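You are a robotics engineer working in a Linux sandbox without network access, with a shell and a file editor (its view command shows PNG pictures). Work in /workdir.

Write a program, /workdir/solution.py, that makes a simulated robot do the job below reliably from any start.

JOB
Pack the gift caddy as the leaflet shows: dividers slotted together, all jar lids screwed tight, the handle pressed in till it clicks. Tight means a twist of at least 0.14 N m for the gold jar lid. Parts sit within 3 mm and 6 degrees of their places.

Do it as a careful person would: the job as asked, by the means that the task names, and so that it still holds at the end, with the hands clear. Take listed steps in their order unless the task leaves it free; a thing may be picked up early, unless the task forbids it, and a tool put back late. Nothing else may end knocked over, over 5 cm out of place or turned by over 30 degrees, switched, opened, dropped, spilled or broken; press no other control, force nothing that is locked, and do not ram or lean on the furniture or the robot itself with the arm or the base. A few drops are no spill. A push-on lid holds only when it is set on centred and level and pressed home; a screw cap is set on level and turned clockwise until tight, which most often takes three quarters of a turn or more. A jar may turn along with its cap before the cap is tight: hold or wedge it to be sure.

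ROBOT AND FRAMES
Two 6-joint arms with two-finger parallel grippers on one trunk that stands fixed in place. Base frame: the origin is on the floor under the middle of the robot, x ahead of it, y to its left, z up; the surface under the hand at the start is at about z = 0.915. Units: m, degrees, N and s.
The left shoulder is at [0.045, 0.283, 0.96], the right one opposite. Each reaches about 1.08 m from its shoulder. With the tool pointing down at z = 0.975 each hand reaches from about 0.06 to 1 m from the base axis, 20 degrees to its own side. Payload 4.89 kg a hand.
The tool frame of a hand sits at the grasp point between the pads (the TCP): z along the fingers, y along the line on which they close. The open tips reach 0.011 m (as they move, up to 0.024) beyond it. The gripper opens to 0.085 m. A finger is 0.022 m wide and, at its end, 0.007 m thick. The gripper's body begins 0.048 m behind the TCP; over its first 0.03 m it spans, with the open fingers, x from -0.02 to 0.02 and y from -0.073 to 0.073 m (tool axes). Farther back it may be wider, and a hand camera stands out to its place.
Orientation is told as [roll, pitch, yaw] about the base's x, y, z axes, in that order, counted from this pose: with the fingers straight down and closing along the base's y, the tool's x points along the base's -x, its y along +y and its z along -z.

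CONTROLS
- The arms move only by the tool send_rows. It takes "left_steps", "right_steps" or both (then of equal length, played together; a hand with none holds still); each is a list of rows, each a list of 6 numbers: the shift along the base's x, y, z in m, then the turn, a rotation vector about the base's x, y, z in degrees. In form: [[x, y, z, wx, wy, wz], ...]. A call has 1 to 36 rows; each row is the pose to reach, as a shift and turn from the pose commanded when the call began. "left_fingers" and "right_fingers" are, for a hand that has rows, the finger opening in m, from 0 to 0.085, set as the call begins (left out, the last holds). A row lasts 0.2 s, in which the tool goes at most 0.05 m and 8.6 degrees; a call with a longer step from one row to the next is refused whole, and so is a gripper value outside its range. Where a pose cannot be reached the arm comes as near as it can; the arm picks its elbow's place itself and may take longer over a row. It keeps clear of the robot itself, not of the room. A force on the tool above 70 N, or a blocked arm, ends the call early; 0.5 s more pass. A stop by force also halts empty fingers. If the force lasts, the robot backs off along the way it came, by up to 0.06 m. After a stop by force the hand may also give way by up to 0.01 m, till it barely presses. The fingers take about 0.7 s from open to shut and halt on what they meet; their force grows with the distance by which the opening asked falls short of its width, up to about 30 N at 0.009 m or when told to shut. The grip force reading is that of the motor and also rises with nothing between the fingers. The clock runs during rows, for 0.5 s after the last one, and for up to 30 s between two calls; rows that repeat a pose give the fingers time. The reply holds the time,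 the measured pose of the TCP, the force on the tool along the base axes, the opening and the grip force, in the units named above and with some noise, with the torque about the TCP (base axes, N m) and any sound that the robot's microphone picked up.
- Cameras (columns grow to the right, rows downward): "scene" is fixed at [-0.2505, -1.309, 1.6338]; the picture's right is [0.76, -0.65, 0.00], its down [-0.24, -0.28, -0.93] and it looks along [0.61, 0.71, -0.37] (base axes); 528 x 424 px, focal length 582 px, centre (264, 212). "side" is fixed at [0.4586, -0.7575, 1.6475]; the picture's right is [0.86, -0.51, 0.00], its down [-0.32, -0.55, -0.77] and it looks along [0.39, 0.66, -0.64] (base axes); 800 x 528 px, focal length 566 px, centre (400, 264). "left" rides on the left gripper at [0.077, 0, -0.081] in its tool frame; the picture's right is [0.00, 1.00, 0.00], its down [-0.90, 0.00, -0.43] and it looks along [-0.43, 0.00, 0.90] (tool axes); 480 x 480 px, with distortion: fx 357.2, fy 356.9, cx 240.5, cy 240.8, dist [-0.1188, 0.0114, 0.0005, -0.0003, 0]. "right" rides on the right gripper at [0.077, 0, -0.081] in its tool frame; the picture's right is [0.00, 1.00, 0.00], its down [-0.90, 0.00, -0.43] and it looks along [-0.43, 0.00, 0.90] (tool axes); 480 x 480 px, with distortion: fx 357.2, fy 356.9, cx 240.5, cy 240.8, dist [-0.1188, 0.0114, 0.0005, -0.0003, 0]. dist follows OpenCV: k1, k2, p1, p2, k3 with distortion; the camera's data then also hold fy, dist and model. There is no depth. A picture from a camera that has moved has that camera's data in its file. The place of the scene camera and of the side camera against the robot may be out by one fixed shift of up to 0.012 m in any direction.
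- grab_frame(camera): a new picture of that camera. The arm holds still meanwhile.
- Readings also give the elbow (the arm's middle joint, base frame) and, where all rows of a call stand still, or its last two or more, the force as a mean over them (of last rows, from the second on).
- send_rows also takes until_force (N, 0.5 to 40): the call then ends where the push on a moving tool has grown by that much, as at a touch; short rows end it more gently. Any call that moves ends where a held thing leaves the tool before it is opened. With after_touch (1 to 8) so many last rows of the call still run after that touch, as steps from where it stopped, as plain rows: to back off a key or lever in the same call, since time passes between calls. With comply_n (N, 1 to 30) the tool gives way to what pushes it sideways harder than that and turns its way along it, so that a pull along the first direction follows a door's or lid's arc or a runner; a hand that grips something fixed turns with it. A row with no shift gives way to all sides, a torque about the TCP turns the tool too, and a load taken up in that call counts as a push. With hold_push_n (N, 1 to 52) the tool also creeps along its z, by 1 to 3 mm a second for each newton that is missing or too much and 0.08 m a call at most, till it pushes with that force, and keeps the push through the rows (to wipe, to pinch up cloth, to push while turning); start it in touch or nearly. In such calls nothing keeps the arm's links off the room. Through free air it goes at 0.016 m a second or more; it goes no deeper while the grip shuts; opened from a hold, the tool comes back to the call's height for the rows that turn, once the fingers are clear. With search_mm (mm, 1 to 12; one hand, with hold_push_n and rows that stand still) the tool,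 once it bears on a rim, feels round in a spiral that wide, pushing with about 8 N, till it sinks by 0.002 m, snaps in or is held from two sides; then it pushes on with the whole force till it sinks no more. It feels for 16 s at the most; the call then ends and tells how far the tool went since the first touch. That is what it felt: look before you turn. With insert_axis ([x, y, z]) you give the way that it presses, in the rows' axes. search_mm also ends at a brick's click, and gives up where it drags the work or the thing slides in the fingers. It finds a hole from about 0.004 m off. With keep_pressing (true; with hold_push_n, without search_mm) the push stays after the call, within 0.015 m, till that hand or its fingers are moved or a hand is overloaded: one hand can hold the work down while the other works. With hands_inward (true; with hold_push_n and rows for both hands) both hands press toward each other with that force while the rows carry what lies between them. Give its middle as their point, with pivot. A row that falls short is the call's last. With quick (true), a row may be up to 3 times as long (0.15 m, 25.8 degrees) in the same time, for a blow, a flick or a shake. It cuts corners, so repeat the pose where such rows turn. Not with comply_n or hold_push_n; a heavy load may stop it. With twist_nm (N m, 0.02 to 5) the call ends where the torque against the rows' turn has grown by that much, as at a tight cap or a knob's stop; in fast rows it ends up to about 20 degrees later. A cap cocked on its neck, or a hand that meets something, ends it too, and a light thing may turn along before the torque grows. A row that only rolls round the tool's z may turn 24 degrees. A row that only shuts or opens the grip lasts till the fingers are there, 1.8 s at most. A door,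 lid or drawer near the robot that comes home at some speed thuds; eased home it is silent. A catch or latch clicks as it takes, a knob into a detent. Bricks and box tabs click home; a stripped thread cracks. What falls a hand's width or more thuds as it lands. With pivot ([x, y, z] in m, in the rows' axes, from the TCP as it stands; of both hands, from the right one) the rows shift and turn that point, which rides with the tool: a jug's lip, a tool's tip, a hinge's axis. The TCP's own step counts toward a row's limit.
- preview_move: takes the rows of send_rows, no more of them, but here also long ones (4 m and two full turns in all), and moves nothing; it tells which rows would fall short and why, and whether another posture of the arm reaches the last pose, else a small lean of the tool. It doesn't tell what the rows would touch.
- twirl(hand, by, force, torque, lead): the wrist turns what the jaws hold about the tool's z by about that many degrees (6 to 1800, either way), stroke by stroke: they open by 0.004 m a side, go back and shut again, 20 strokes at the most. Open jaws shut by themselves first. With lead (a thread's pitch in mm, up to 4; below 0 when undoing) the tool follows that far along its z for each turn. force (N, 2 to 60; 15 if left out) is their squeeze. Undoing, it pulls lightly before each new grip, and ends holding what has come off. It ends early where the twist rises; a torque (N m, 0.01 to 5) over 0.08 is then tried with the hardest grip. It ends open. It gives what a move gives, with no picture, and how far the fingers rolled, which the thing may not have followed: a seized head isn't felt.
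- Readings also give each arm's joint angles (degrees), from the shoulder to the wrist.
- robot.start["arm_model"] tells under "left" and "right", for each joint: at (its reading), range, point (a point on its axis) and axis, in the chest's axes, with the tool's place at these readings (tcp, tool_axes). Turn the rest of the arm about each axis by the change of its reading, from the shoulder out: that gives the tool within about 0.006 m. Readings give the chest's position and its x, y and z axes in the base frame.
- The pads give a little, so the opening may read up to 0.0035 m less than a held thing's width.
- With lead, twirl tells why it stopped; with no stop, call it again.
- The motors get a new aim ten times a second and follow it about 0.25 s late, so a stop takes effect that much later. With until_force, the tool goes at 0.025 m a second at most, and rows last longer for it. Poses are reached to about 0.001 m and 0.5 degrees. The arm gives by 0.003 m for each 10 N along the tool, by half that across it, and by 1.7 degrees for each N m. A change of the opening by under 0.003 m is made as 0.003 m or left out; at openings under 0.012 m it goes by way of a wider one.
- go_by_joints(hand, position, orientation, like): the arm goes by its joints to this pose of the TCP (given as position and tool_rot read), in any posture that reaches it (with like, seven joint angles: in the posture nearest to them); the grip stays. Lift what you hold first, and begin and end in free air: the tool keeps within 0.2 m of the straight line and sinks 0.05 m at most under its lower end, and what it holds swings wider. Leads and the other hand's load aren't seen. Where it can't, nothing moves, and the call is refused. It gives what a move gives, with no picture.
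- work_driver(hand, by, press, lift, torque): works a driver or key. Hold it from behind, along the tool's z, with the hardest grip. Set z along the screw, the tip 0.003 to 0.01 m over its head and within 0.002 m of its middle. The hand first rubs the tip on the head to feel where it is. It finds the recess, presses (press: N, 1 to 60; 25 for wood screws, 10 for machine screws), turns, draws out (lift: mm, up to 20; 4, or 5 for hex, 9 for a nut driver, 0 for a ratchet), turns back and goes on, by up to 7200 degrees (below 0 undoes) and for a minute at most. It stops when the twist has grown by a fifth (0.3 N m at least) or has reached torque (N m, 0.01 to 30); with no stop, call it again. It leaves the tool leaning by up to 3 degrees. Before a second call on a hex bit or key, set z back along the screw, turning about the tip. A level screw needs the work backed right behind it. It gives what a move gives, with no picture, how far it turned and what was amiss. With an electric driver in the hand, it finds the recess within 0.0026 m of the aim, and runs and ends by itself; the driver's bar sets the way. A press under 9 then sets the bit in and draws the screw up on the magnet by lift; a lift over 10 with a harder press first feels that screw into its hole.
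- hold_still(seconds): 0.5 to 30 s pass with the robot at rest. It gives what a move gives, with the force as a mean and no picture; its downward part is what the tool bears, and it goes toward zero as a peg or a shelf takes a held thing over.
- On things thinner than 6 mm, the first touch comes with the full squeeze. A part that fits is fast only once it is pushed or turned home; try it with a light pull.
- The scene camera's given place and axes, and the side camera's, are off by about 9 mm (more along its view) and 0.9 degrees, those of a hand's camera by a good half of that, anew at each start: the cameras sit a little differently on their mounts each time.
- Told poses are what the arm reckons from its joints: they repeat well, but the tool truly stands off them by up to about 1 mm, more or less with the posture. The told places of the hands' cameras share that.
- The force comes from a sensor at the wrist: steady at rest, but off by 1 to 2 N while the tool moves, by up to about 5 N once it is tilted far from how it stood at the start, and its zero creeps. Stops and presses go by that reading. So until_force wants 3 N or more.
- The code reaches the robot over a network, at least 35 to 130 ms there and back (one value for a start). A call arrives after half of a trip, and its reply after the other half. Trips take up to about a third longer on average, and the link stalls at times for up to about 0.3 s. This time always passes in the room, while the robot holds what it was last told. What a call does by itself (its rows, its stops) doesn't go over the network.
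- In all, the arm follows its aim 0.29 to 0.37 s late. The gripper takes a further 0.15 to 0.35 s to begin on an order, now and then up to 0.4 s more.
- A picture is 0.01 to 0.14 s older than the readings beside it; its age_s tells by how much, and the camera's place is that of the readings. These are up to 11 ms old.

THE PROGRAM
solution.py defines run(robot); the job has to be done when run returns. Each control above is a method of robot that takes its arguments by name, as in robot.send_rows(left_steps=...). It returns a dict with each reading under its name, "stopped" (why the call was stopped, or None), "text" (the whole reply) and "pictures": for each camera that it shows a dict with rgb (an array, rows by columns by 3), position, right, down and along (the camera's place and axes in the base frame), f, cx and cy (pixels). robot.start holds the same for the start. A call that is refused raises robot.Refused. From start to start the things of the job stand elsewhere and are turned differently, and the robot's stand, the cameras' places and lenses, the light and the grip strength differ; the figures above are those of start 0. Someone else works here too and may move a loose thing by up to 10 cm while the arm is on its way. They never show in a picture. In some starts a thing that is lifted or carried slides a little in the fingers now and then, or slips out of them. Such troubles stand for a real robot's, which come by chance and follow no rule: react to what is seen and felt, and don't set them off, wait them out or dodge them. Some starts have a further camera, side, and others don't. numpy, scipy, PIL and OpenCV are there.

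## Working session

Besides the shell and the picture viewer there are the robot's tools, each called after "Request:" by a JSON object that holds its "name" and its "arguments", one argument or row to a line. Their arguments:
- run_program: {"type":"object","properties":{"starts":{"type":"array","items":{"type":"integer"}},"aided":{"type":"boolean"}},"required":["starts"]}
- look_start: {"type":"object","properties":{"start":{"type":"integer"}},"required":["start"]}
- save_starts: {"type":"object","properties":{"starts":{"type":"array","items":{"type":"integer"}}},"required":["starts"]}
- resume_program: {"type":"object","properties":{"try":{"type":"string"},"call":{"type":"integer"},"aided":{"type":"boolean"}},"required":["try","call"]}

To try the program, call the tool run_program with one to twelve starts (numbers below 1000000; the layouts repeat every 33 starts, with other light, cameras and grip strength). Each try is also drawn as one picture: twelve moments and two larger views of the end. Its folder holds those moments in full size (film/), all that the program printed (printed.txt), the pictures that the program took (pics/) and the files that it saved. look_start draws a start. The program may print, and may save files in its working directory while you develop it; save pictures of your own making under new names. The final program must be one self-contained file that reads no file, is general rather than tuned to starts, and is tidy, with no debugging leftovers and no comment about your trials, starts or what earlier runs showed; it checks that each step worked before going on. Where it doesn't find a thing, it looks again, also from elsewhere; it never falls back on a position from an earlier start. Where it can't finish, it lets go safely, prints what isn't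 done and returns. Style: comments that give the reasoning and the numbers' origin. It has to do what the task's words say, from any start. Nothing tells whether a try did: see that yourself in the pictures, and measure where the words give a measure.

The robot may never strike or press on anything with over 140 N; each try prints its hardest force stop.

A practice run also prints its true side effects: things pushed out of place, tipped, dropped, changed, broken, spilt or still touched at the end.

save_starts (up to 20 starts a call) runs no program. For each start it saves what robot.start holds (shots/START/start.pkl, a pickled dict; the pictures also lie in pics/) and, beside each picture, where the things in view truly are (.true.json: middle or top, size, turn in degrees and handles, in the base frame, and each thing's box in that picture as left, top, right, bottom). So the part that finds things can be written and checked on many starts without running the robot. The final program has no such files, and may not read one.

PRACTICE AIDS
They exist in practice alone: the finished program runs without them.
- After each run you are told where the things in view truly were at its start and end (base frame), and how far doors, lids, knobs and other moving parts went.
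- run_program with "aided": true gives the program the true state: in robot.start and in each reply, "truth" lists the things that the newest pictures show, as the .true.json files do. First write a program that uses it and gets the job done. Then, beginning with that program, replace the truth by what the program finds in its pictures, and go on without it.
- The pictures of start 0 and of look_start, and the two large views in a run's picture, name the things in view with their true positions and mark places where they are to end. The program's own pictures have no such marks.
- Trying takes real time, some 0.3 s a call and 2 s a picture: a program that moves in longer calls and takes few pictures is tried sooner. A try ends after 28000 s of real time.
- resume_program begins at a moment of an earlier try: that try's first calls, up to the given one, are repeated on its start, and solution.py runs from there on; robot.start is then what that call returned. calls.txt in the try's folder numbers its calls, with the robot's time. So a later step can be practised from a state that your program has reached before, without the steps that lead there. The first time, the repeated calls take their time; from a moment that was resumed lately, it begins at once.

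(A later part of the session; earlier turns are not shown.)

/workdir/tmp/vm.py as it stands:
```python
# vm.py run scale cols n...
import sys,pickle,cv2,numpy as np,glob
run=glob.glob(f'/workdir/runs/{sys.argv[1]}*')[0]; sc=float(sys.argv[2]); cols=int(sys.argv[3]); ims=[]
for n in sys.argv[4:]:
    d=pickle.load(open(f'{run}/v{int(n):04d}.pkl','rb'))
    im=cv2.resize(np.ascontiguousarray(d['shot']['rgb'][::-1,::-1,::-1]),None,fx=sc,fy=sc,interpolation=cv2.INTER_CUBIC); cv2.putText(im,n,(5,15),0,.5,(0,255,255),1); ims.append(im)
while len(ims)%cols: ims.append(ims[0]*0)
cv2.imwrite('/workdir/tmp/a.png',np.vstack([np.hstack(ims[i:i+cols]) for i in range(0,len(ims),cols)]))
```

View /workdir/tmp/a.png

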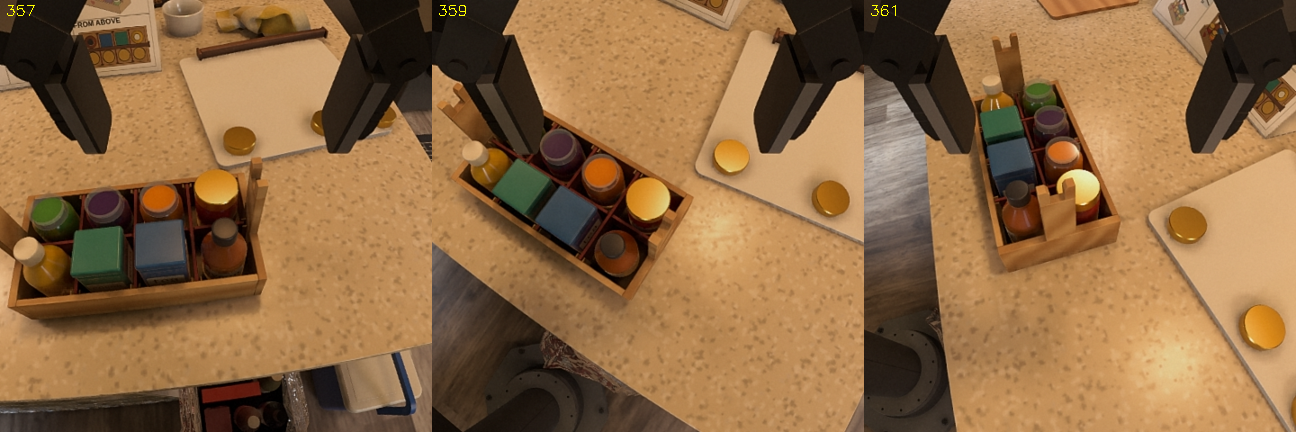

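```bash
cd /workdir; awk '/^#64 /,/^#70 /' runs/027_start111/replies.txt | grep -v -e '^right' -e chest -e elbow -e 'gripper_force' -e 'joints allow' | cut -c1-220; grep -v -e 'force on the tool ch' -e rivals -e 'side caddy' -e 'own caddy' runs/027_start111/log.txt | awk -F'[# ]' '($2>=770 && $2<=870) || ($2>=1118 && $2<=1160)' | cut -c1-130; cd tmp; python vm.py 027_start111 0.7 4 66 73 789 1136
```

```text
#64 send_rows {'left_steps': 20, 'left_fingers': 0.085}
t: 151.5
left_position: [0.8989, 0.5948, 1.0892]
left_tool_rot: [-7.8, -1.2, 95.7]
left_wrist_force: [-0.3, 0.5, -0.6]
left_ft_torque: [-0.05, -0.05, -0.01]
left_width: 0.0851
left_joint angles: [-21.0, 51.4, 0.0, 25.4, 84.6, 89.1, 74.7]
#65 send_rows {'left_steps': 2, 'left_fingers': 0.085}
t: 152.6
left_position: [0.8996, 0.595, 1.0712]
left_tool_rot: [-6.0, -0.7, 96.1]
left_wrist_force: [-0.4, 0.9, -0.3]
left_ft_torque: [-0.11, -0.04, -0.01]
left_width: 0.0851
left_joint angles: [-21.0, 53.0, 0.0, 24.3, 83.3, 89.1, 75.1]
#66 grab_frame {'camera': 'left'}
taken
#67 send_rows {'left_steps': 2, 'left_fingers': 0.019}
t: 154.7
left_position: [0.9007, 0.5944, 1.0764]
left_tool_rot: [-6.8, -0.8, 95.9]
left_wrist_force: [1.9, -0.5, 8.3]
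left_mean force: [1.62, 0.0, 6.64]
left_ft_torque: [0.02, -0.18, -0.07]
left_width: 0.02
left_joint angles: [-21.0, 52.7, 0.0, 24.5, 83.8, 89.0, 74.9]
#68 send_rows {'left_steps': 6, 'until_force': 5}
t: 155.9
left_position: [0.9005, 0.5949, 1.0747]
left_tool_rot: [-6.2, -0.7, 95.9]
left_wrist_force: [-0.4, 1.0, -0.6]
left_ft_torque: [-0.12, -0.05, -0.02]
left_width: 0.0192
left_joint angles: [-21.0, 53.2, 0.0, 23.5, 82.8, 89.0, 74.9]
stopped in row 2 (left hand): the force on the tool changed by as much as was asked; the commanded pose now lies on the row's line, as far along as the tool got
#69 send_rows {'left_steps': 2, 'left_fingers': 0.026199999999999998}
t: 157.2
left_position: [0.8997, 0.5952, 1.0756]
left_tool_rot: [-5.2, -0.4, 95.8]
left_wrist_force: [-0.2, 0.1, -0.5]
left_mean force: [-0.36, 0.2, -0.44]
left_ft_torque: [0.0, -0.01, 0.0]
left_width: 0.0263
left_joint angles: [-21.1, 54.7, 0.0, 20.2, 80.1, 89.0, 74.8]
#70 send_rows {'left_steps': 2}
#770 ==== step 15 t 1514.5000 cpu 110
#770 plan lid 2 0.4000 right [10.  0.  0. -0.] [30. -0.  0.  0.] 0
#774 hover lid 2 r=0.73 [ 0.739  -0.1107  0.924 ] 0.0 t0.0 err [-0.   1.3  0.3] 81.0 tilt 0
#778 grip lid 2 0.0462 t 1532.5000
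#782 TROUBLE Trouble('the lid 2 was dropped (test) at 14/17') t 1543.2000
#791  lid 2 r=0.75 [ 0.7025 -0.0258  0.9276] 180.0 t180.0 err [0.5 0.2 0.3] 31.0 tilt 180
#791 plan lid 2 16.9100 right [-40.  40.  48.  -0.] [ 10.   9. -53.   0.] 63
#794 hover lid 2 r=0.45 [ 0.7021 -0.026   0.9276] -179.3 t180.0 err [ 0.1 -0.   0.3] 31.7 tilt 180
#798 grip lid 2 0.0459 t 1608.9000
#811  lid 2 r=0.66 [ 0.6583 -0.238   0.9276] 83.6 t180.0 err [ 0.3 -0.   0.3] -148.4 tilt 180
#811 plan lid 2 16.9000 right [ 64. -56.  28.   0.] [ 10.   9. -53.   0.] 63
#814 hover lid 2 r=0.67 [ 0.6591 -0.2371  0.9277] 87.5 t179.9 err [1.1 0.9 0.4] -144.5 tilt 180
#818 grip lid 2 0.0451 t 1667.7000
#831  lid 2 r=0.67 [ 0.6527 -0.2392  0.9276] 45.0 t180.0 err [-0.3  0.8  0.3] -167.0 tilt 180
#831 plan lid 2 16.9000 right [ 65. -57.  27.   0.] [ 10.   9. -53.   0.] 63
#834 hover lid 2 r=0.55 [ 0.6536 -0.2384  0.9276] 45.7 t179.9 err [0.6 1.6 0.3] -166.3 tilt 180
#838 grip lid 2 0.0459 t 1723.3000
#851  lid 2 r=0.68 [ 0.6572 -0.2523  0.9276] -12.9 t180.0 err [0.2 0.7 0.3] -170.9 tilt 180
#851 TROUBLE Trouble('there is no room to take the lid 2') t 1751.0000
#857  lid 2 r=0.67 [ 0.6572 -0.2524  0.9276] -110.8 t180.0 err [0.2 0.6 0.3] 91.2 tilt 180
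#857 plan lid 2 16.9500 right [-71.  60.  21.  -0.] [ 10.   9. -53.   0.] 63
#860 hover lid 2 r=0.58 [ 0.6577 -0.2536  0.9274] -110.4 t179.9 err [ 0.7 -0.6  0.1] 91.6 tilt 180
#864 grip lid 2 0.0455 t 1799.7000
#1118  lid 2 r=0.70 [ 0.6576 -0.257   0.9276] -180.0 t180.0 err [ 0.6 -0.   0.3] 72.0 tilt 180
#1118 TROUBLE Trouble('there is no room to take the lid 2') t 2545.9000
#1118 ==== step 16 t 2545.9000 cpu 373
#1118 plan lid 3 0.2300 right [ 0.  0.  0. -0.] [40. -0.  0.  0.] 0
#1121 hover lid 3 r=0.72 [ 0.7704 -0.3456  0.924 ] 0.0 t0.0 err [ 11.4 -96.6   0.3] 80.0 tilt 0
#1125 grip lid 3 0.0459 t 2569.8000
#1129 TROUBLE Trouble('the lid 3 was dropped (test) at 16/32') t 2581.4000
#1138  lid 3 r=0.80 [ 0.7241 -0.1177  0.924 ] -0.2 t0.0 err [107.1 -55.7 -57.7] 29.8 tilt 0
#1138 plan lid 3 0.2300 right [10.  0.  0. -0.] [40. -0.  0.  0.] 0
#1141 hover lid 3 r=0.74 [ 0.7237 -0.1172  0.924 ] -0.2 t0.0 err [106.7 -55.2 -57.7] 29.8 tilt 0
#1145 grip lid 3 0.0459 t 2614.8000
#1149 held lid 3 r=0.69 [ 0.7 -0.5 -1.4]
#1149 held lid 3 r=0.69 [0.6169 0.0581 1.0048] 29.8 t0.1 err [ -0.1 120.2  23.1] 59.8 tilt 0
#1153 down [-0.0707  0.4787  6.5872] [-0.2 -0.6  0. ]
#1156 down [ 1.6293 -0.1213  7.5872] [ 0.  -1.5  0.8]
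#1159 down [-1.2707 -0.0213  7.8872] [-0.3 -1.   1.6]
```

View /workdir/tmp/a.png

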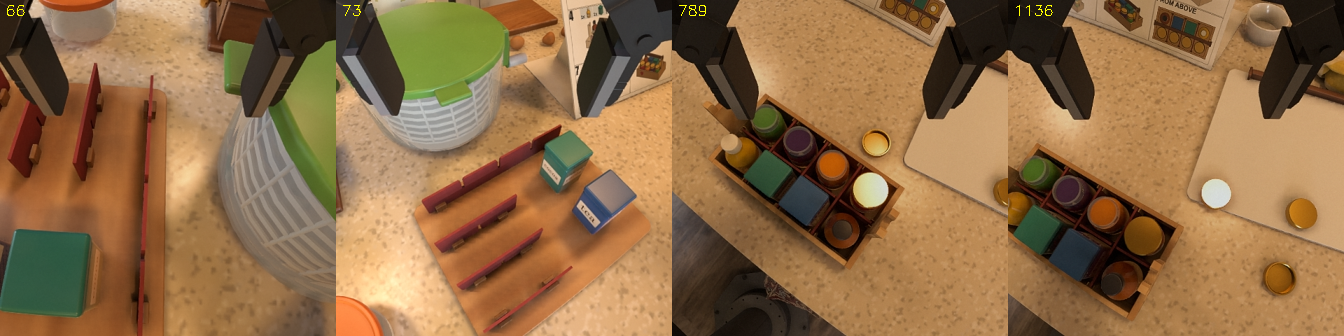

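```bash
cd /workdir && ls && ls dev && wc -l dev/p*.py
```

```text
build.sh
dev
dev_backup_017
dev_backup_019
dev_backup_021
dev_backup_024
lg.sh
pics
runs
shots
solution.py
start0
tmp
offline.py
p10_motion.py
p20_view.py
p30_shapes.py
p40_fit.py
p50_search.py
p60_parts.py
p70_scene.py
p80_hands.py
p90_job.py
x0.py
x1.py
x2.py
x3.py
x4.py
x5.py
x6.py
x7.py
x8.py
x9.py
x_base.py
x_collect.py
z_dev.py
   306 dev/p10_motion.py
   193 dev/p20_view.py
   157 dev/p30_shapes.py
   114 dev/p40_fit.py
   150 dev/p50_search.py
   155 dev/p60_parts.py
   298 dev/p70_scene.py
   249 dev/p80_hands.py
   276 dev/p90_job.py
  1898 total
```

```bash
cd /workdir && cat dev/p10_motion.py dev/p20_view.py
```

```text
import contextlib
import copy
import itertools
from collections import namedtuple
from functools import lru_cache

import cv2
import numpy as np
from scipy.ndimage import map_coordinates, uniform_filter
from scipy.optimize import least_squares
from scipy.spatial.transform import Rotation

cv2.setNumThreads(1)        # the pictures are too small for threads to pay

# ---------------------------------------------------------------------------------------------
# Frames and motion
# ---------------------------------------------------------------------------------------------

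COUNTER = 0.915                               # height of the work top, from the task
DOWN = np.diag([-1.0, 1.0, -1.0])             # tool axes (columns) at roll = pitch = yaw = 0
UP = np.array([0.0, 0.0, 1.0])
CAMERA_AT = np.array([0.077, 0.0, -0.081])    # hand camera in the tool frame, from the task
CAMERA_ALONG = np.array([-0.4305, 0.0, 0.9026])
OPEN = 0.085
LOST = "left the tool"                        # how a call tells that the fingers lost their hold


class Trouble(Exception):
    """A step did not work; the caller may try it again."""


def vec(*values):
    return np.array(values, float)


def unit(v):
    return v / np.linalg.norm(v)


def turn(rotvec_deg):
    return Rotation.from_rotvec(np.radians(rotvec_deg)).as_matrix()


def rotvec(R):
    return Rotation.from_matrix(R).as_rotvec(degrees=True)


def about_z(deg):
    return turn([0.0, 0.0, deg])


def heading(deg):
    return vec(np.cos(np.radians(deg)), np.sin(np.radians(deg)), 0.0)


def bearing(v):
    return float(np.degrees(np.arctan2(v[1], v[0])))


def wrap(deg, period=360.0):
    return (deg + period / 2) % period - period / 2


def tool(yaw, lean=(0.0, 0.0, 0.0)):
    """Tool axes: fingers down, turned by yaw, then leaned by a level rotation vector."""
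    return turn(lean) @ about_z(yaw) @ DOWN


def yaw_and_lean(R):
    """The inverse of tool()."""
    axis = np.cross(-UP, R[:, 2])
    size = np.linalg.norm(axis)
    lean = axis / max(size, 1e-12) * np.degrees(np.arctan2(size, -R[2, 2]))
    return bearing(-(turn(-lean) @ R)[:, 0]), lean


def slant(pose):
    """How far a tool leans from pointing straight down, in degrees."""
    return 180 - pose.tilt


def tip_reach(width):
    """How far the finger tips stand beyond the TCP. Each finger swings on a 57 mm link, which
    gives the task's 11 mm when open and 24 mm when shut."""
    return 0.024 - 0.057 + np.sqrt(0.057 ** 2 - (width / 2 - 0.006) ** 2)


class Pose:
    """A place and axes; calling it takes points from its own frame to the outer one."""

    def __init__(self, p, R=np.eye(3)):
        self.p, self.R = np.array(p, float), R

    def __call__(self, points):
        return self.p + np.asarray(points) @ self.R.T

    def __matmul__(self, other):
        return Pose(self(other.p), self.R @ other.R)

    def local(self, points):
        return (np.asarray(points) - self.p) @ self.R

    def moved(self, shift):
        return Pose(self.p + shift, self.R)

    def turned(self, rotvec_deg, about):
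        return Pose(about + turn(rotvec_deg) @ (self.p - about), turn(rotvec_deg) @ self.R)

    def gap(self, other):
        """Distance (m) and angle (degrees) to another pose."""
        return np.linalg.norm(self.p - other.p), np.linalg.norm(rotvec(self.R @ other.R.T))

    @property
    def inverse(self):
        return Pose(-self.p @ self.R, self.R.T)

    @property
    def yaw(self):
        return bearing(self.R[:, 0])

    @property
    def tilt(self):
        return float(np.degrees(np.arccos(np.clip(self.R[2, 2], -1, 1))))


class Arm:
    """One arm with its gripper and camera."""

    def __init__(self, link, name):
        self.link, self.name = link, name
        self.side = 1.0 if name == "left" else -1.0
        model = link.robot.start["arm_model"][name]
        self.shoulder = np.array(model["point"][0]) + link.robot.start["chest position"]
        self.aside = Pose([0.46, self.side * 0.42, 1.2], tool(0))       # out of the other arm's way
        self.aim = self.pose                  # the commanded pose, from which rows count
        self.mount = np.zeros(6)              # the camera's offset from its told place
        self.gain = np.ones(3)                # and what evens out its colour cast
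        self.load = self.held = None          # the part in the fingers, and its pose in the tool frame
        self.gripped = 0.0                    # the opening at which they met it

    def read(self, key):
        return np.array(self.link.reply[f"{self.name}_{key}"], float)

    @property
    def p(self):
        return self.read("position")

    @property
    def R(self):
        return Rotation.from_euler("xyz", self.read("tool_rot"), degrees=True).as_matrix() @ DOWN

    @property
    def width(self):
        return float(self.read("width"))

    @property
    def force(self):
        return self.read("wrist_force")

    @property
    def torque(self):
        return self.read("ft_torque")

    @property
    def pose(self):
        return Pose(self.p, self.R)

    def posture(self, pose):
        """(length to spare before the elbow is straight, turn of the last joint, the two ends of
        the wrist's housing) at a pose. The lengths are those of robot.start["arm_model"]: 0.425 +
        0.392 m to the wrist, which reaches 0.134 m out of the arm's plane, then 0.1 m and 0.242 m."""
        x, _, z = pose.R.T
        w = pose.p - 0.242 * z - self.shoulder
        out = np.hypot(w[0], w[1])
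        if out < 0.25:
            return -1.0, 0.0, np.array([pose.p, pose.p])
        azimuth = bearing(w) + self.side * np.degrees(np.arcsin(0.134 / out))
        link = unit(np.cross(z, heading(azimuth + 90)))
        wrist = w - 0.1 * link
        spare = 0.817 - np.hypot(wrist @ heading(azimuth), wrist[2])
        roll = np.degrees(np.arctan2(-x @ np.cross(link, z), -x @ link))
        return spare, roll, self.shoulder + [wrist, wrist + self.side * 0.134 * heading(azimuth + 90)]

    def reaches(self, pose):
        """The last joint ends at 175 degrees. Beyond 0.21 m to the far side, the arm would meet
        the trunk or the other arm."""
        spare, roll, _ = self.posture(pose)
        return spare >= 0.006 and abs(roll) < 165 and self.side * pose.p[1] > -0.21

    def within_reach(self, pose):
        """The pose, leaned outward about the finger tips as far as its distance calls for."""
        axis = unit(np.cross(pose.p - self.shoulder, UP))
        for lean in range(0, 50, 2):
            leaned = pose.turned(lean * axis, pose([0, 0, 0.02]))
            if self.posture(leaned)[0] >= 0.012:
                return leaned
        raise Trouble(f"the {self.name} arm does not reach {np.round(pose.p, 2)}")

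    def send(self, rows, fingers=None, **options):
        args = {f"{self.name}_steps": [[float(x) for x in row] for row in rows]}
        if fingers is not None:
            args[f"{self.name}_fingers"] = float(np.clip(fingers, 0.0, OPEN))
        stopped = self.link.call("send_rows", **args, **options)["stopped"]
        # The commanded pose is not told. The arm settles anywhere within about 0.7 mm and 0.4
        # degrees of it, so a reading corrects the reckoning by a third only, unless the call
        # ended elsewhere than its rows said.
        aim = Pose(self.aim.p + rows[-1][:3], turn(rows[-1][3:]) @ self.aim.R)
        miss, twist = aim.gap(self.pose)
        trust = 1.0 if stopped or miss > 0.002 or twist > 1.2 else 0.33
        self.aim = Pose(aim.p + trust * (self.p - aim.p), turn(trust * rotvec(self.R @ aim.R.T)) @ aim.R)
        if self.load:
            part = self.load
            part.pose = self.pose @ self.held
            if (stopped and LOST in stopped) or self.width < max(self.gripped - 0.006, 0.001):
                self.load = None
                raise Trouble(f"the {part.name} slipped out of the hand")
        return stopped

    def line(self, start, goal, via=(), step=0.04, sweep_step=7.0):
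        """The poses, one for each row, from a start by way of some points to a goal.
        The yaw runs the way round that keeps the last joint inside its range."""
        corners = np.array([start.p, *via, goal.p])
        along = np.r_[0, np.cumsum(np.linalg.norm(np.diff(corners, axis=0), axis=1) + 1e-9)]
        (yaw0, lean0), (yaw1, lean1) = yaw_and_lean(start.R), yaw_and_lean(goal.R)
        roll = self.posture(goal)[1] - self.posture(start)[1]
        sweep = roll + wrap(yaw1 - yaw0 - roll)
        # A row may turn 8.6 degrees; the ramps below make the fastest row 1.25 times the mean.
        count = 1.25 * max(along[-1] / step, (abs(sweep) + np.linalg.norm(lean1 - lean0)) / sweep_step)
        count = max(int(np.ceil(count)), 1)
        t = np.arange(1, count + 1) / count
        t = np.where(t < 0.2, t * t / 0.32, np.where(t > 0.8, 1 - (1 - t) ** 2 / 0.32, 1.25 * t - 0.125))
        return [Pose([np.interp(s * along[-1], along, c) for c in corners.T],
                     tool(yaw0 + s * sweep, lean0 + s * (lean1 - lean0))) for s in t]

    def follow(self, poses, fingers=None, **options):
        """Goes through the poses and rests at the last; gives the reason for a stop, if any."""
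        poses = [*poses, poses[-1]]
        while poses:
            # A call takes 36 rows, and has to stay under half a turn for a rotation vector to be clear.
            chunk = list(itertools.takewhile(lambda pose: pose.gap(self.aim)[1] < 140, poses[:36]))
            rows = [np.r_[pose.p - self.aim.p, rotvec(pose.R @ self.aim.R.T)] for pose in chunk]
            stopped = self.send(rows, fingers, **options)
            if stopped and LOST in stopped:     # empty fingers leaving what they pressed on
                done = int(np.argmin([np.dot(pose.gap(self.aim), (1, 0.005)) for pose in chunk]))
                poses = poses[done:]
            elif stopped:
                return stopped
            else:
                poses, fingers = poses[len(chunk):], None
        return None

    def path(self, goal, via=(), fingers=None, step=0.04, sweep_step=7.0, **options):
        return self.follow(self.line(self.aim, goal, via, step, sweep_step), fingers, **options)

    def arrive(self, goal, stopped):
        """Makes sure that a move through free air has ended at its goal."""
        if not stopped and (self.pose.gap(goal)[0] > 0.002 or self.pose.gap(goal)[1] > 1.2):
            stopped = self.path(goal)
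        if stopped or self.pose.gap(goal)[0] > 0.004:
            raise Trouble(f"the {self.name} arm did not get to {np.round(goal.p, 2)}: {stopped}")

    def go(self, goal, via=(), fingers=None, step=0.04):
        self.arrive(goal, self.path(goal, via, fingers, step))

    def feel(self, goal, step, force=4.0):
        """A slow move that ends at a touch. Gives how far short of the goal that was, or None."""
        stopped = self.path(goal, step=step, until_force=force)
        return self.pose.gap(goal)[0] if stopped else None

    def press(self, force, angle=0.0, **options):
        """Pushes along the fingers and, once the push has built up, turns clockwise by an angle.
        At 4 degrees a row, a stop by twist comes no more than 7 degrees late."""
        turns = [0] * 7 + list(np.linspace(0, angle, int(np.ceil(angle / 4)) + 1))
        stopped = self.send([np.r_[0, 0, 0, a * self.R[:, 2]] for a in turns], hold_push_n=force, **options)
        # The push stays on till the hand is moved; the arm has given by 3 mm for each 10 N.
        self.aim = self.pose.moved(0.0003 * force * self.R[:, 2])
        return stopped

    def fingers(self, width):
        self.send([np.zeros(6)] * 2, width)
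        return self.width

    def let_go(self, width):
        self.load = None
        self.fingers(width)

    def picture(self):
        shot = self.link.robot.grab_frame(camera=self.name)["pictures"][self.name]
        return View(shot, self)


class Link:
    """The robot, with its newest readings."""

    def __init__(self, robot):
        self.robot, self.reply = robot, robot.start
        self.snapped = False        # whether the microphone has heard a push fit go home

    def call(self, control, **args):
        try:
            self.reply = getattr(self.robot, control)(**args)
        except self.robot.Refused as refusal:
            raise Trouble(f"the robot refused a move: {refusal}") from refusal
        self.snapped |= "heard: snap" in self.reply["text"]
        return self.reply


# ---------------------------------------------------------------------------------------------
# Pictures
# ---------------------------------------------------------------------------------------------

# Each camera's colours are scaled so that the counter comes out as COUNTER_RGB. A colour is a list
# of boxes in the logarithms of (brightness, red / green, blue / green), with 20 added to each
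# channel against the grain; the boxes span what lit and shaded faces show in the hand cameras.
COUNTER_RGB = vec(190, 160, 125)
COLOURS = {
    "pine": [((4.0, 5.15), (0.24, 0.45), (-0.72, -0.30))],
    "card": [((3.5, 5.0), (0.42, 0.90), (-0.25, 0.30))],
    "walnut": [((3.5, 4.58), (0.12, 0.48), (-0.45, 0.02))],
    "gold": [((4.2, 5.8), (0.05, 0.39), (-1.40, -0.55)), ((5.3, 6.0), (-0.30, 0.25), (-0.70, 0.25))],
    "tea": [((4.0, 5.4), (-0.60, 0.06), (0.13, 0.90))],
    "cocoa": [((4.0, 5.3), (-0.90, -0.17), (-0.32, 0.12))],
    "maple": [((3.9, 4.90), (0.36, 0.80), (-1.30, -0.20))],
    "honey": [((4.5, 5.3), (0.10, 0.34), (-2.20, -0.62))],
    "strawberry": [((3.9, 5.0), (0.58, 1.60), (-0.40, 0.10))],
    "apricot": [((4.48, 5.3), (0.37, 0.66), (-2.20, -0.45))],
    "blueberry": [((3.7, 4.75), (0.12, 0.65), (0.07, 0.80))],
    "mint": [((3.9, 5.0), (-0.60, -0.04), (-1.20, -0.35))],
    "heart": [((3.7, 5.2), (0.62, 1.80), (-0.50, 0.25))],
}


class View:
    """A hand camera's picture with the geometry to go between pixels and the base frame."""

    def __init__(self, shot, arm):
        self.rgb = np.asarray(shot["rgb"])[..., :3].astype(np.uint8)
        self.told_p = np.array(shot["position"], float)
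        axes = np.array([shot["right"], shot["down"], shot["along"]], float).T
        self.told_axes = Rotation.from_matrix(axes).as_matrix()
        self.K = vec([shot["f"], 0, shot["cx"]], [0, shot["fy"], shot["cy"]], [0, 0, 1])
        self.dist = np.array(shot["dist"], float)
        self.tool_p, self.tool_R, self.width = arm.p, arm.R, arm.width
        self.set_mount(arm.mount)
        self.gain, self.weight = arm.gain, 1.0
        self.clear = self.outside_fingers()
        # For edges: brightness, and colour differences that shadows and speckle hardly change.
        smooth = cv2.GaussianBlur(self.rgb.astype(np.float32), (0, 0), 0.7)
        self.smooth = np.round(smooth).astype(np.uint8)
        r, g, b = np.moveaxis(np.log(smooth + 25), -1, 0)
        self.tones = np.dstack([smooth.mean(-1), 120 * (r - g), 90 * (b - g)]).astype(np.float32)

    def set_mount(self, mount):
        self.p = self.told_p + self.told_axes @ mount[:3]
        self.axes = self.told_axes @ turn(mount[3:])

    def move(self, by):
        self.p, self.axes = by(self.p), by.R @ self.axes

    def project(self, points):
        """Pixels of points; those far outside the lens's field come out off the picture."""
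        c = (points - self.p) @ self.axes
        depth = np.maximum(c[..., 2], 1e-3)
        x, y = c[..., 0] / depth, c[..., 1] / depth
        r2 = np.minimum(x * x + y * y, 2.0)
        k1, k2, p1, p2, k3 = self.dist
        radial = 1 + r2 * (k1 + r2 * (k2 + r2 * k3))
        u = x * radial + 2 * p1 * x * y + p2 * (r2 + 2 * x * x)
        v = y * radial + 2 * p2 * x * y + p1 * (r2 + 2 * y * y)
        return np.stack([u * self.K[0, 0] + self.K[0, 2], v * self.K[1, 1] + self.K[1, 2]], -1)

    def rays(self, pixels):
        flat = cv2.undistortPointsIter(np.array(pixels, float).reshape(-1, 1, 2), self.K, self.dist,
                                       None, None, (cv2.TERM_CRITERIA_COUNT, 12, 0))[:, 0]
        return np.c_[flat, np.ones(len(flat))] @ self.axes.T

    def on_level(self, pixels, z):
        """Where the pixels' rays meet the level plane at height z."""
        rays = self.rays(pixels)
        return self.p + rays * ((z - self.p[2]) / np.minimum(rays[:, 2:], -1e-3))

    def outside_fingers(self):
        """Mask of the pixels that the camera's own gripper leaves free."""
        hidden = np.zeros(self.rgb.shape[:2], np.uint8)
        tip = tip_reach(self.width)
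        # Cuts through a finger, as the pictures show it: (behind the tip, half width, thickness).
        cuts = [(0.0, 0.011, 0.007), (0.007, 0.011, 0.012), (0.028, 0.013, 0.016),
                (0.042, 0.019, 0.030), (0.065, 0.019, 0.050), (0.085, 0.019, 0.060)]
        for side in (-1, 1):
            for pair in zip(cuts, cuts[1:]):
                corners = vec(*[(x * half, side * (self.width / 2 + y * thick), tip - back)
                                for back, half, thick in pair for x in (-1, 1) for y in (0, 1)])
                pixels = self.project(self.tool_p + corners @ self.tool_R.T)
                cv2.fillConvexPoly(hidden, cv2.convexHull(np.round(pixels).astype(np.int32)), 1)
        return (cv2.dilate(hidden, np.ones((7, 7), np.uint8)) == 0).astype(np.float32)

    def without(self, things):
        """A copy that takes no notice of the pixels that cover any of these sets of points."""
        view = copy.copy(self)
        view.clear = self.clear.copy()
        for points in things:
            pixels = np.clip(self.project(points), -2000, 2000).round().astype(np.int32)
            cv2.fillConvexPoly(view.clear, cv2.convexHull(pixels), 0)
        return view

    def sample(self, image, pixels):
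        """Bilinear values of a picture-sized array at pixels of any shape; 0 outside."""
        flat = np.clip(pixels, -9, 2000).reshape(-1, 2).astype(np.float32)
        padded = np.pad(flat, ((0, -len(flat) % 512), (0, 0))).reshape(-1, 512, 2)
        values = cv2.remap(image, padded, None, cv2.INTER_LINEAR)
        return values.reshape(-1, *image.shape[2:])[:len(flat)].reshape(pixels.shape[:-1] + image.shape[2:])

    def sees(self, points):
        return self.sample(self.clear, self.project(points)) > 0.99

    def likeness(self, colour, pixels):
        """How well the pixels fit one of COLOURS, from 0 to 1."""
        r, g, b = np.moveaxis(self.sample(self.smooth, pixels) * np.float32(self.gain) + 20, -1, 0)
        values = np.log([(r + g + b) / 3, r / g, b / g])
        fits = [np.prod([np.clip(0.5 + np.minimum(v - lo, hi - v) / soft, 0, 1)
                         for v, (lo, hi), soft in zip(values, box, (0.25, 0.1, 0.14))], 0)
                for box in COLOURS[colour]]
        return np.max(fits, 0)


def level_grid(centre, half, step, z):
    """Points of a level square, indexed [x, y]."""
    ticks = np.arange(-half, half + step / 2, step)
    x, y = np.meshgrid(centre[0] + ticks, centre[1] + ticks, indexing="ij")
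    return np.stack([x, y, np.full_like(x, z)], -1)


def speckle(view, grid):
    """The picture laid onto a grid with only its fine pattern left, and where it is valid."""
    pixels = view.project(grid)
    grey = np.log(view.sample(view.rgb.mean(-1, dtype=np.float32), pixels) + 10)
    fine = cv2.GaussianBlur(grey, (0, 0), 1.0) - cv2.GaussianBlur(grey, (0, 0), 5.0)
    return fine, view.sample(view.clear, pixels) > 0.99


def peak_offset(a, b, c):
    """Where a parabola through three equally spaced values peaks, from the middle one."""
    return np.clip(0.5 * (a - c) / np.minimum(a - 2 * b + c, -1e-9), -0.5, 0.5)


def speckle_matches(one, other, grid, search):
    """Pixel pairs that show the same spot of the counter in two views."""
    (a, a_valid), (b, b_valid) = speckle(one, grid), speckle(other, grid)
    half, pairs = 20, []
    edge = half + search
    for i in range(edge, len(grid) - edge, 24):
        for j in range(edge, len(grid) - edge, 24):
            patch = np.s_[i - half:i + half + 1, j - half:j + half + 1]
            # Speckle is faint; a strong pattern is the edge of something that stands up.
            if not (a_valid[patch].all() and b_valid[patch].all()) or np.abs(a[patch]).max() > 0.2:
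                continue
            score = cv2.matchTemplate(b[i - edge:i + edge + 1, j - edge:j + edge + 1], a[patch],
                                      cv2.TM_CCOEFF_NORMED)
            r, c = np.unravel_index(score.argmax(), score.shape)
            if score[r, c] > 0.65 and 0 < r < 2 * search and 0 < c < 2 * search:
                shift = vec(r - search + peak_offset(*score[r - 1:r + 2, c]),
                            c - search + peak_offset(*score[r, c - 1:c + 2]), 0)
                pairs.append([grid[i, j], grid[i, j] + shift * (grid[1, 0, 0] - grid[0, 0, 0])])
    pairs = np.array(pairs).reshape(-1, 2, 3)
    return one.project(pairs[:, 0]), other.project(pairs[:, 1])


def solve_mount(views):
    """The camera's offset on its mount: the one with which all views lay the counter's speckle
    on the same spots. Returns it with the remaining misfit (m) and the number of matches."""
    centre = np.mean([v.tool_p for v in views], 0)
    grid = level_grid(centre, 0.15, 0.0006, COUNTER)
    x = np.zeros(7)                                   # shift, turn, height of the counter
    spread = vec(0.005, 0.005, 0.005, 0.6, 0.6, 0.6, 0.001)     # the task's error figures
    for search in (34, 6):                            # 20 mm covers twice the mount's error
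        sets = [(a, b, *speckle_matches(a, b, grid, search))
                for k, a in enumerate(views) for b in views[k + 1:]]
        sets = [s for s in sets if len(s[2])]
        if sum(len(s[2]) for s in sets) < 60:
            return x[:6], np.inf, 0

        def misfit(x):
            for v in views:
                v.set_mount(x[:6])
            gaps = [(a.on_level(pa, COUNTER + x[6]) - b.on_level(pb, COUNTER + x[6]))[:, :2]
                    for a, b, pa, pb in sets]
            return np.r_[np.concatenate(gaps).ravel() / 0.0002, x / spread]

        x = least_squares(misfit, x, loss="soft_l1", x_scale=spread).x
        gaps = misfit(x)[:-7] * 0.0002
    return x[:6], float(np.median(np.abs(gaps))), len(gaps) // 2


def counter_gain(views):
    """The factors that bring the counter under the views' tools to COUNTER_RGB."""
    grid = level_grid(np.mean([v.tool_p for v in views], 0), 0.1, 0.005, COUNTER).reshape(-1, 3)
    seen = [v.sample(v.rgb, v.project(grid[v.sees(grid)])) for v in views]
    return COUNTER_RGB / np.median(np.concatenate(seen), 0)
```

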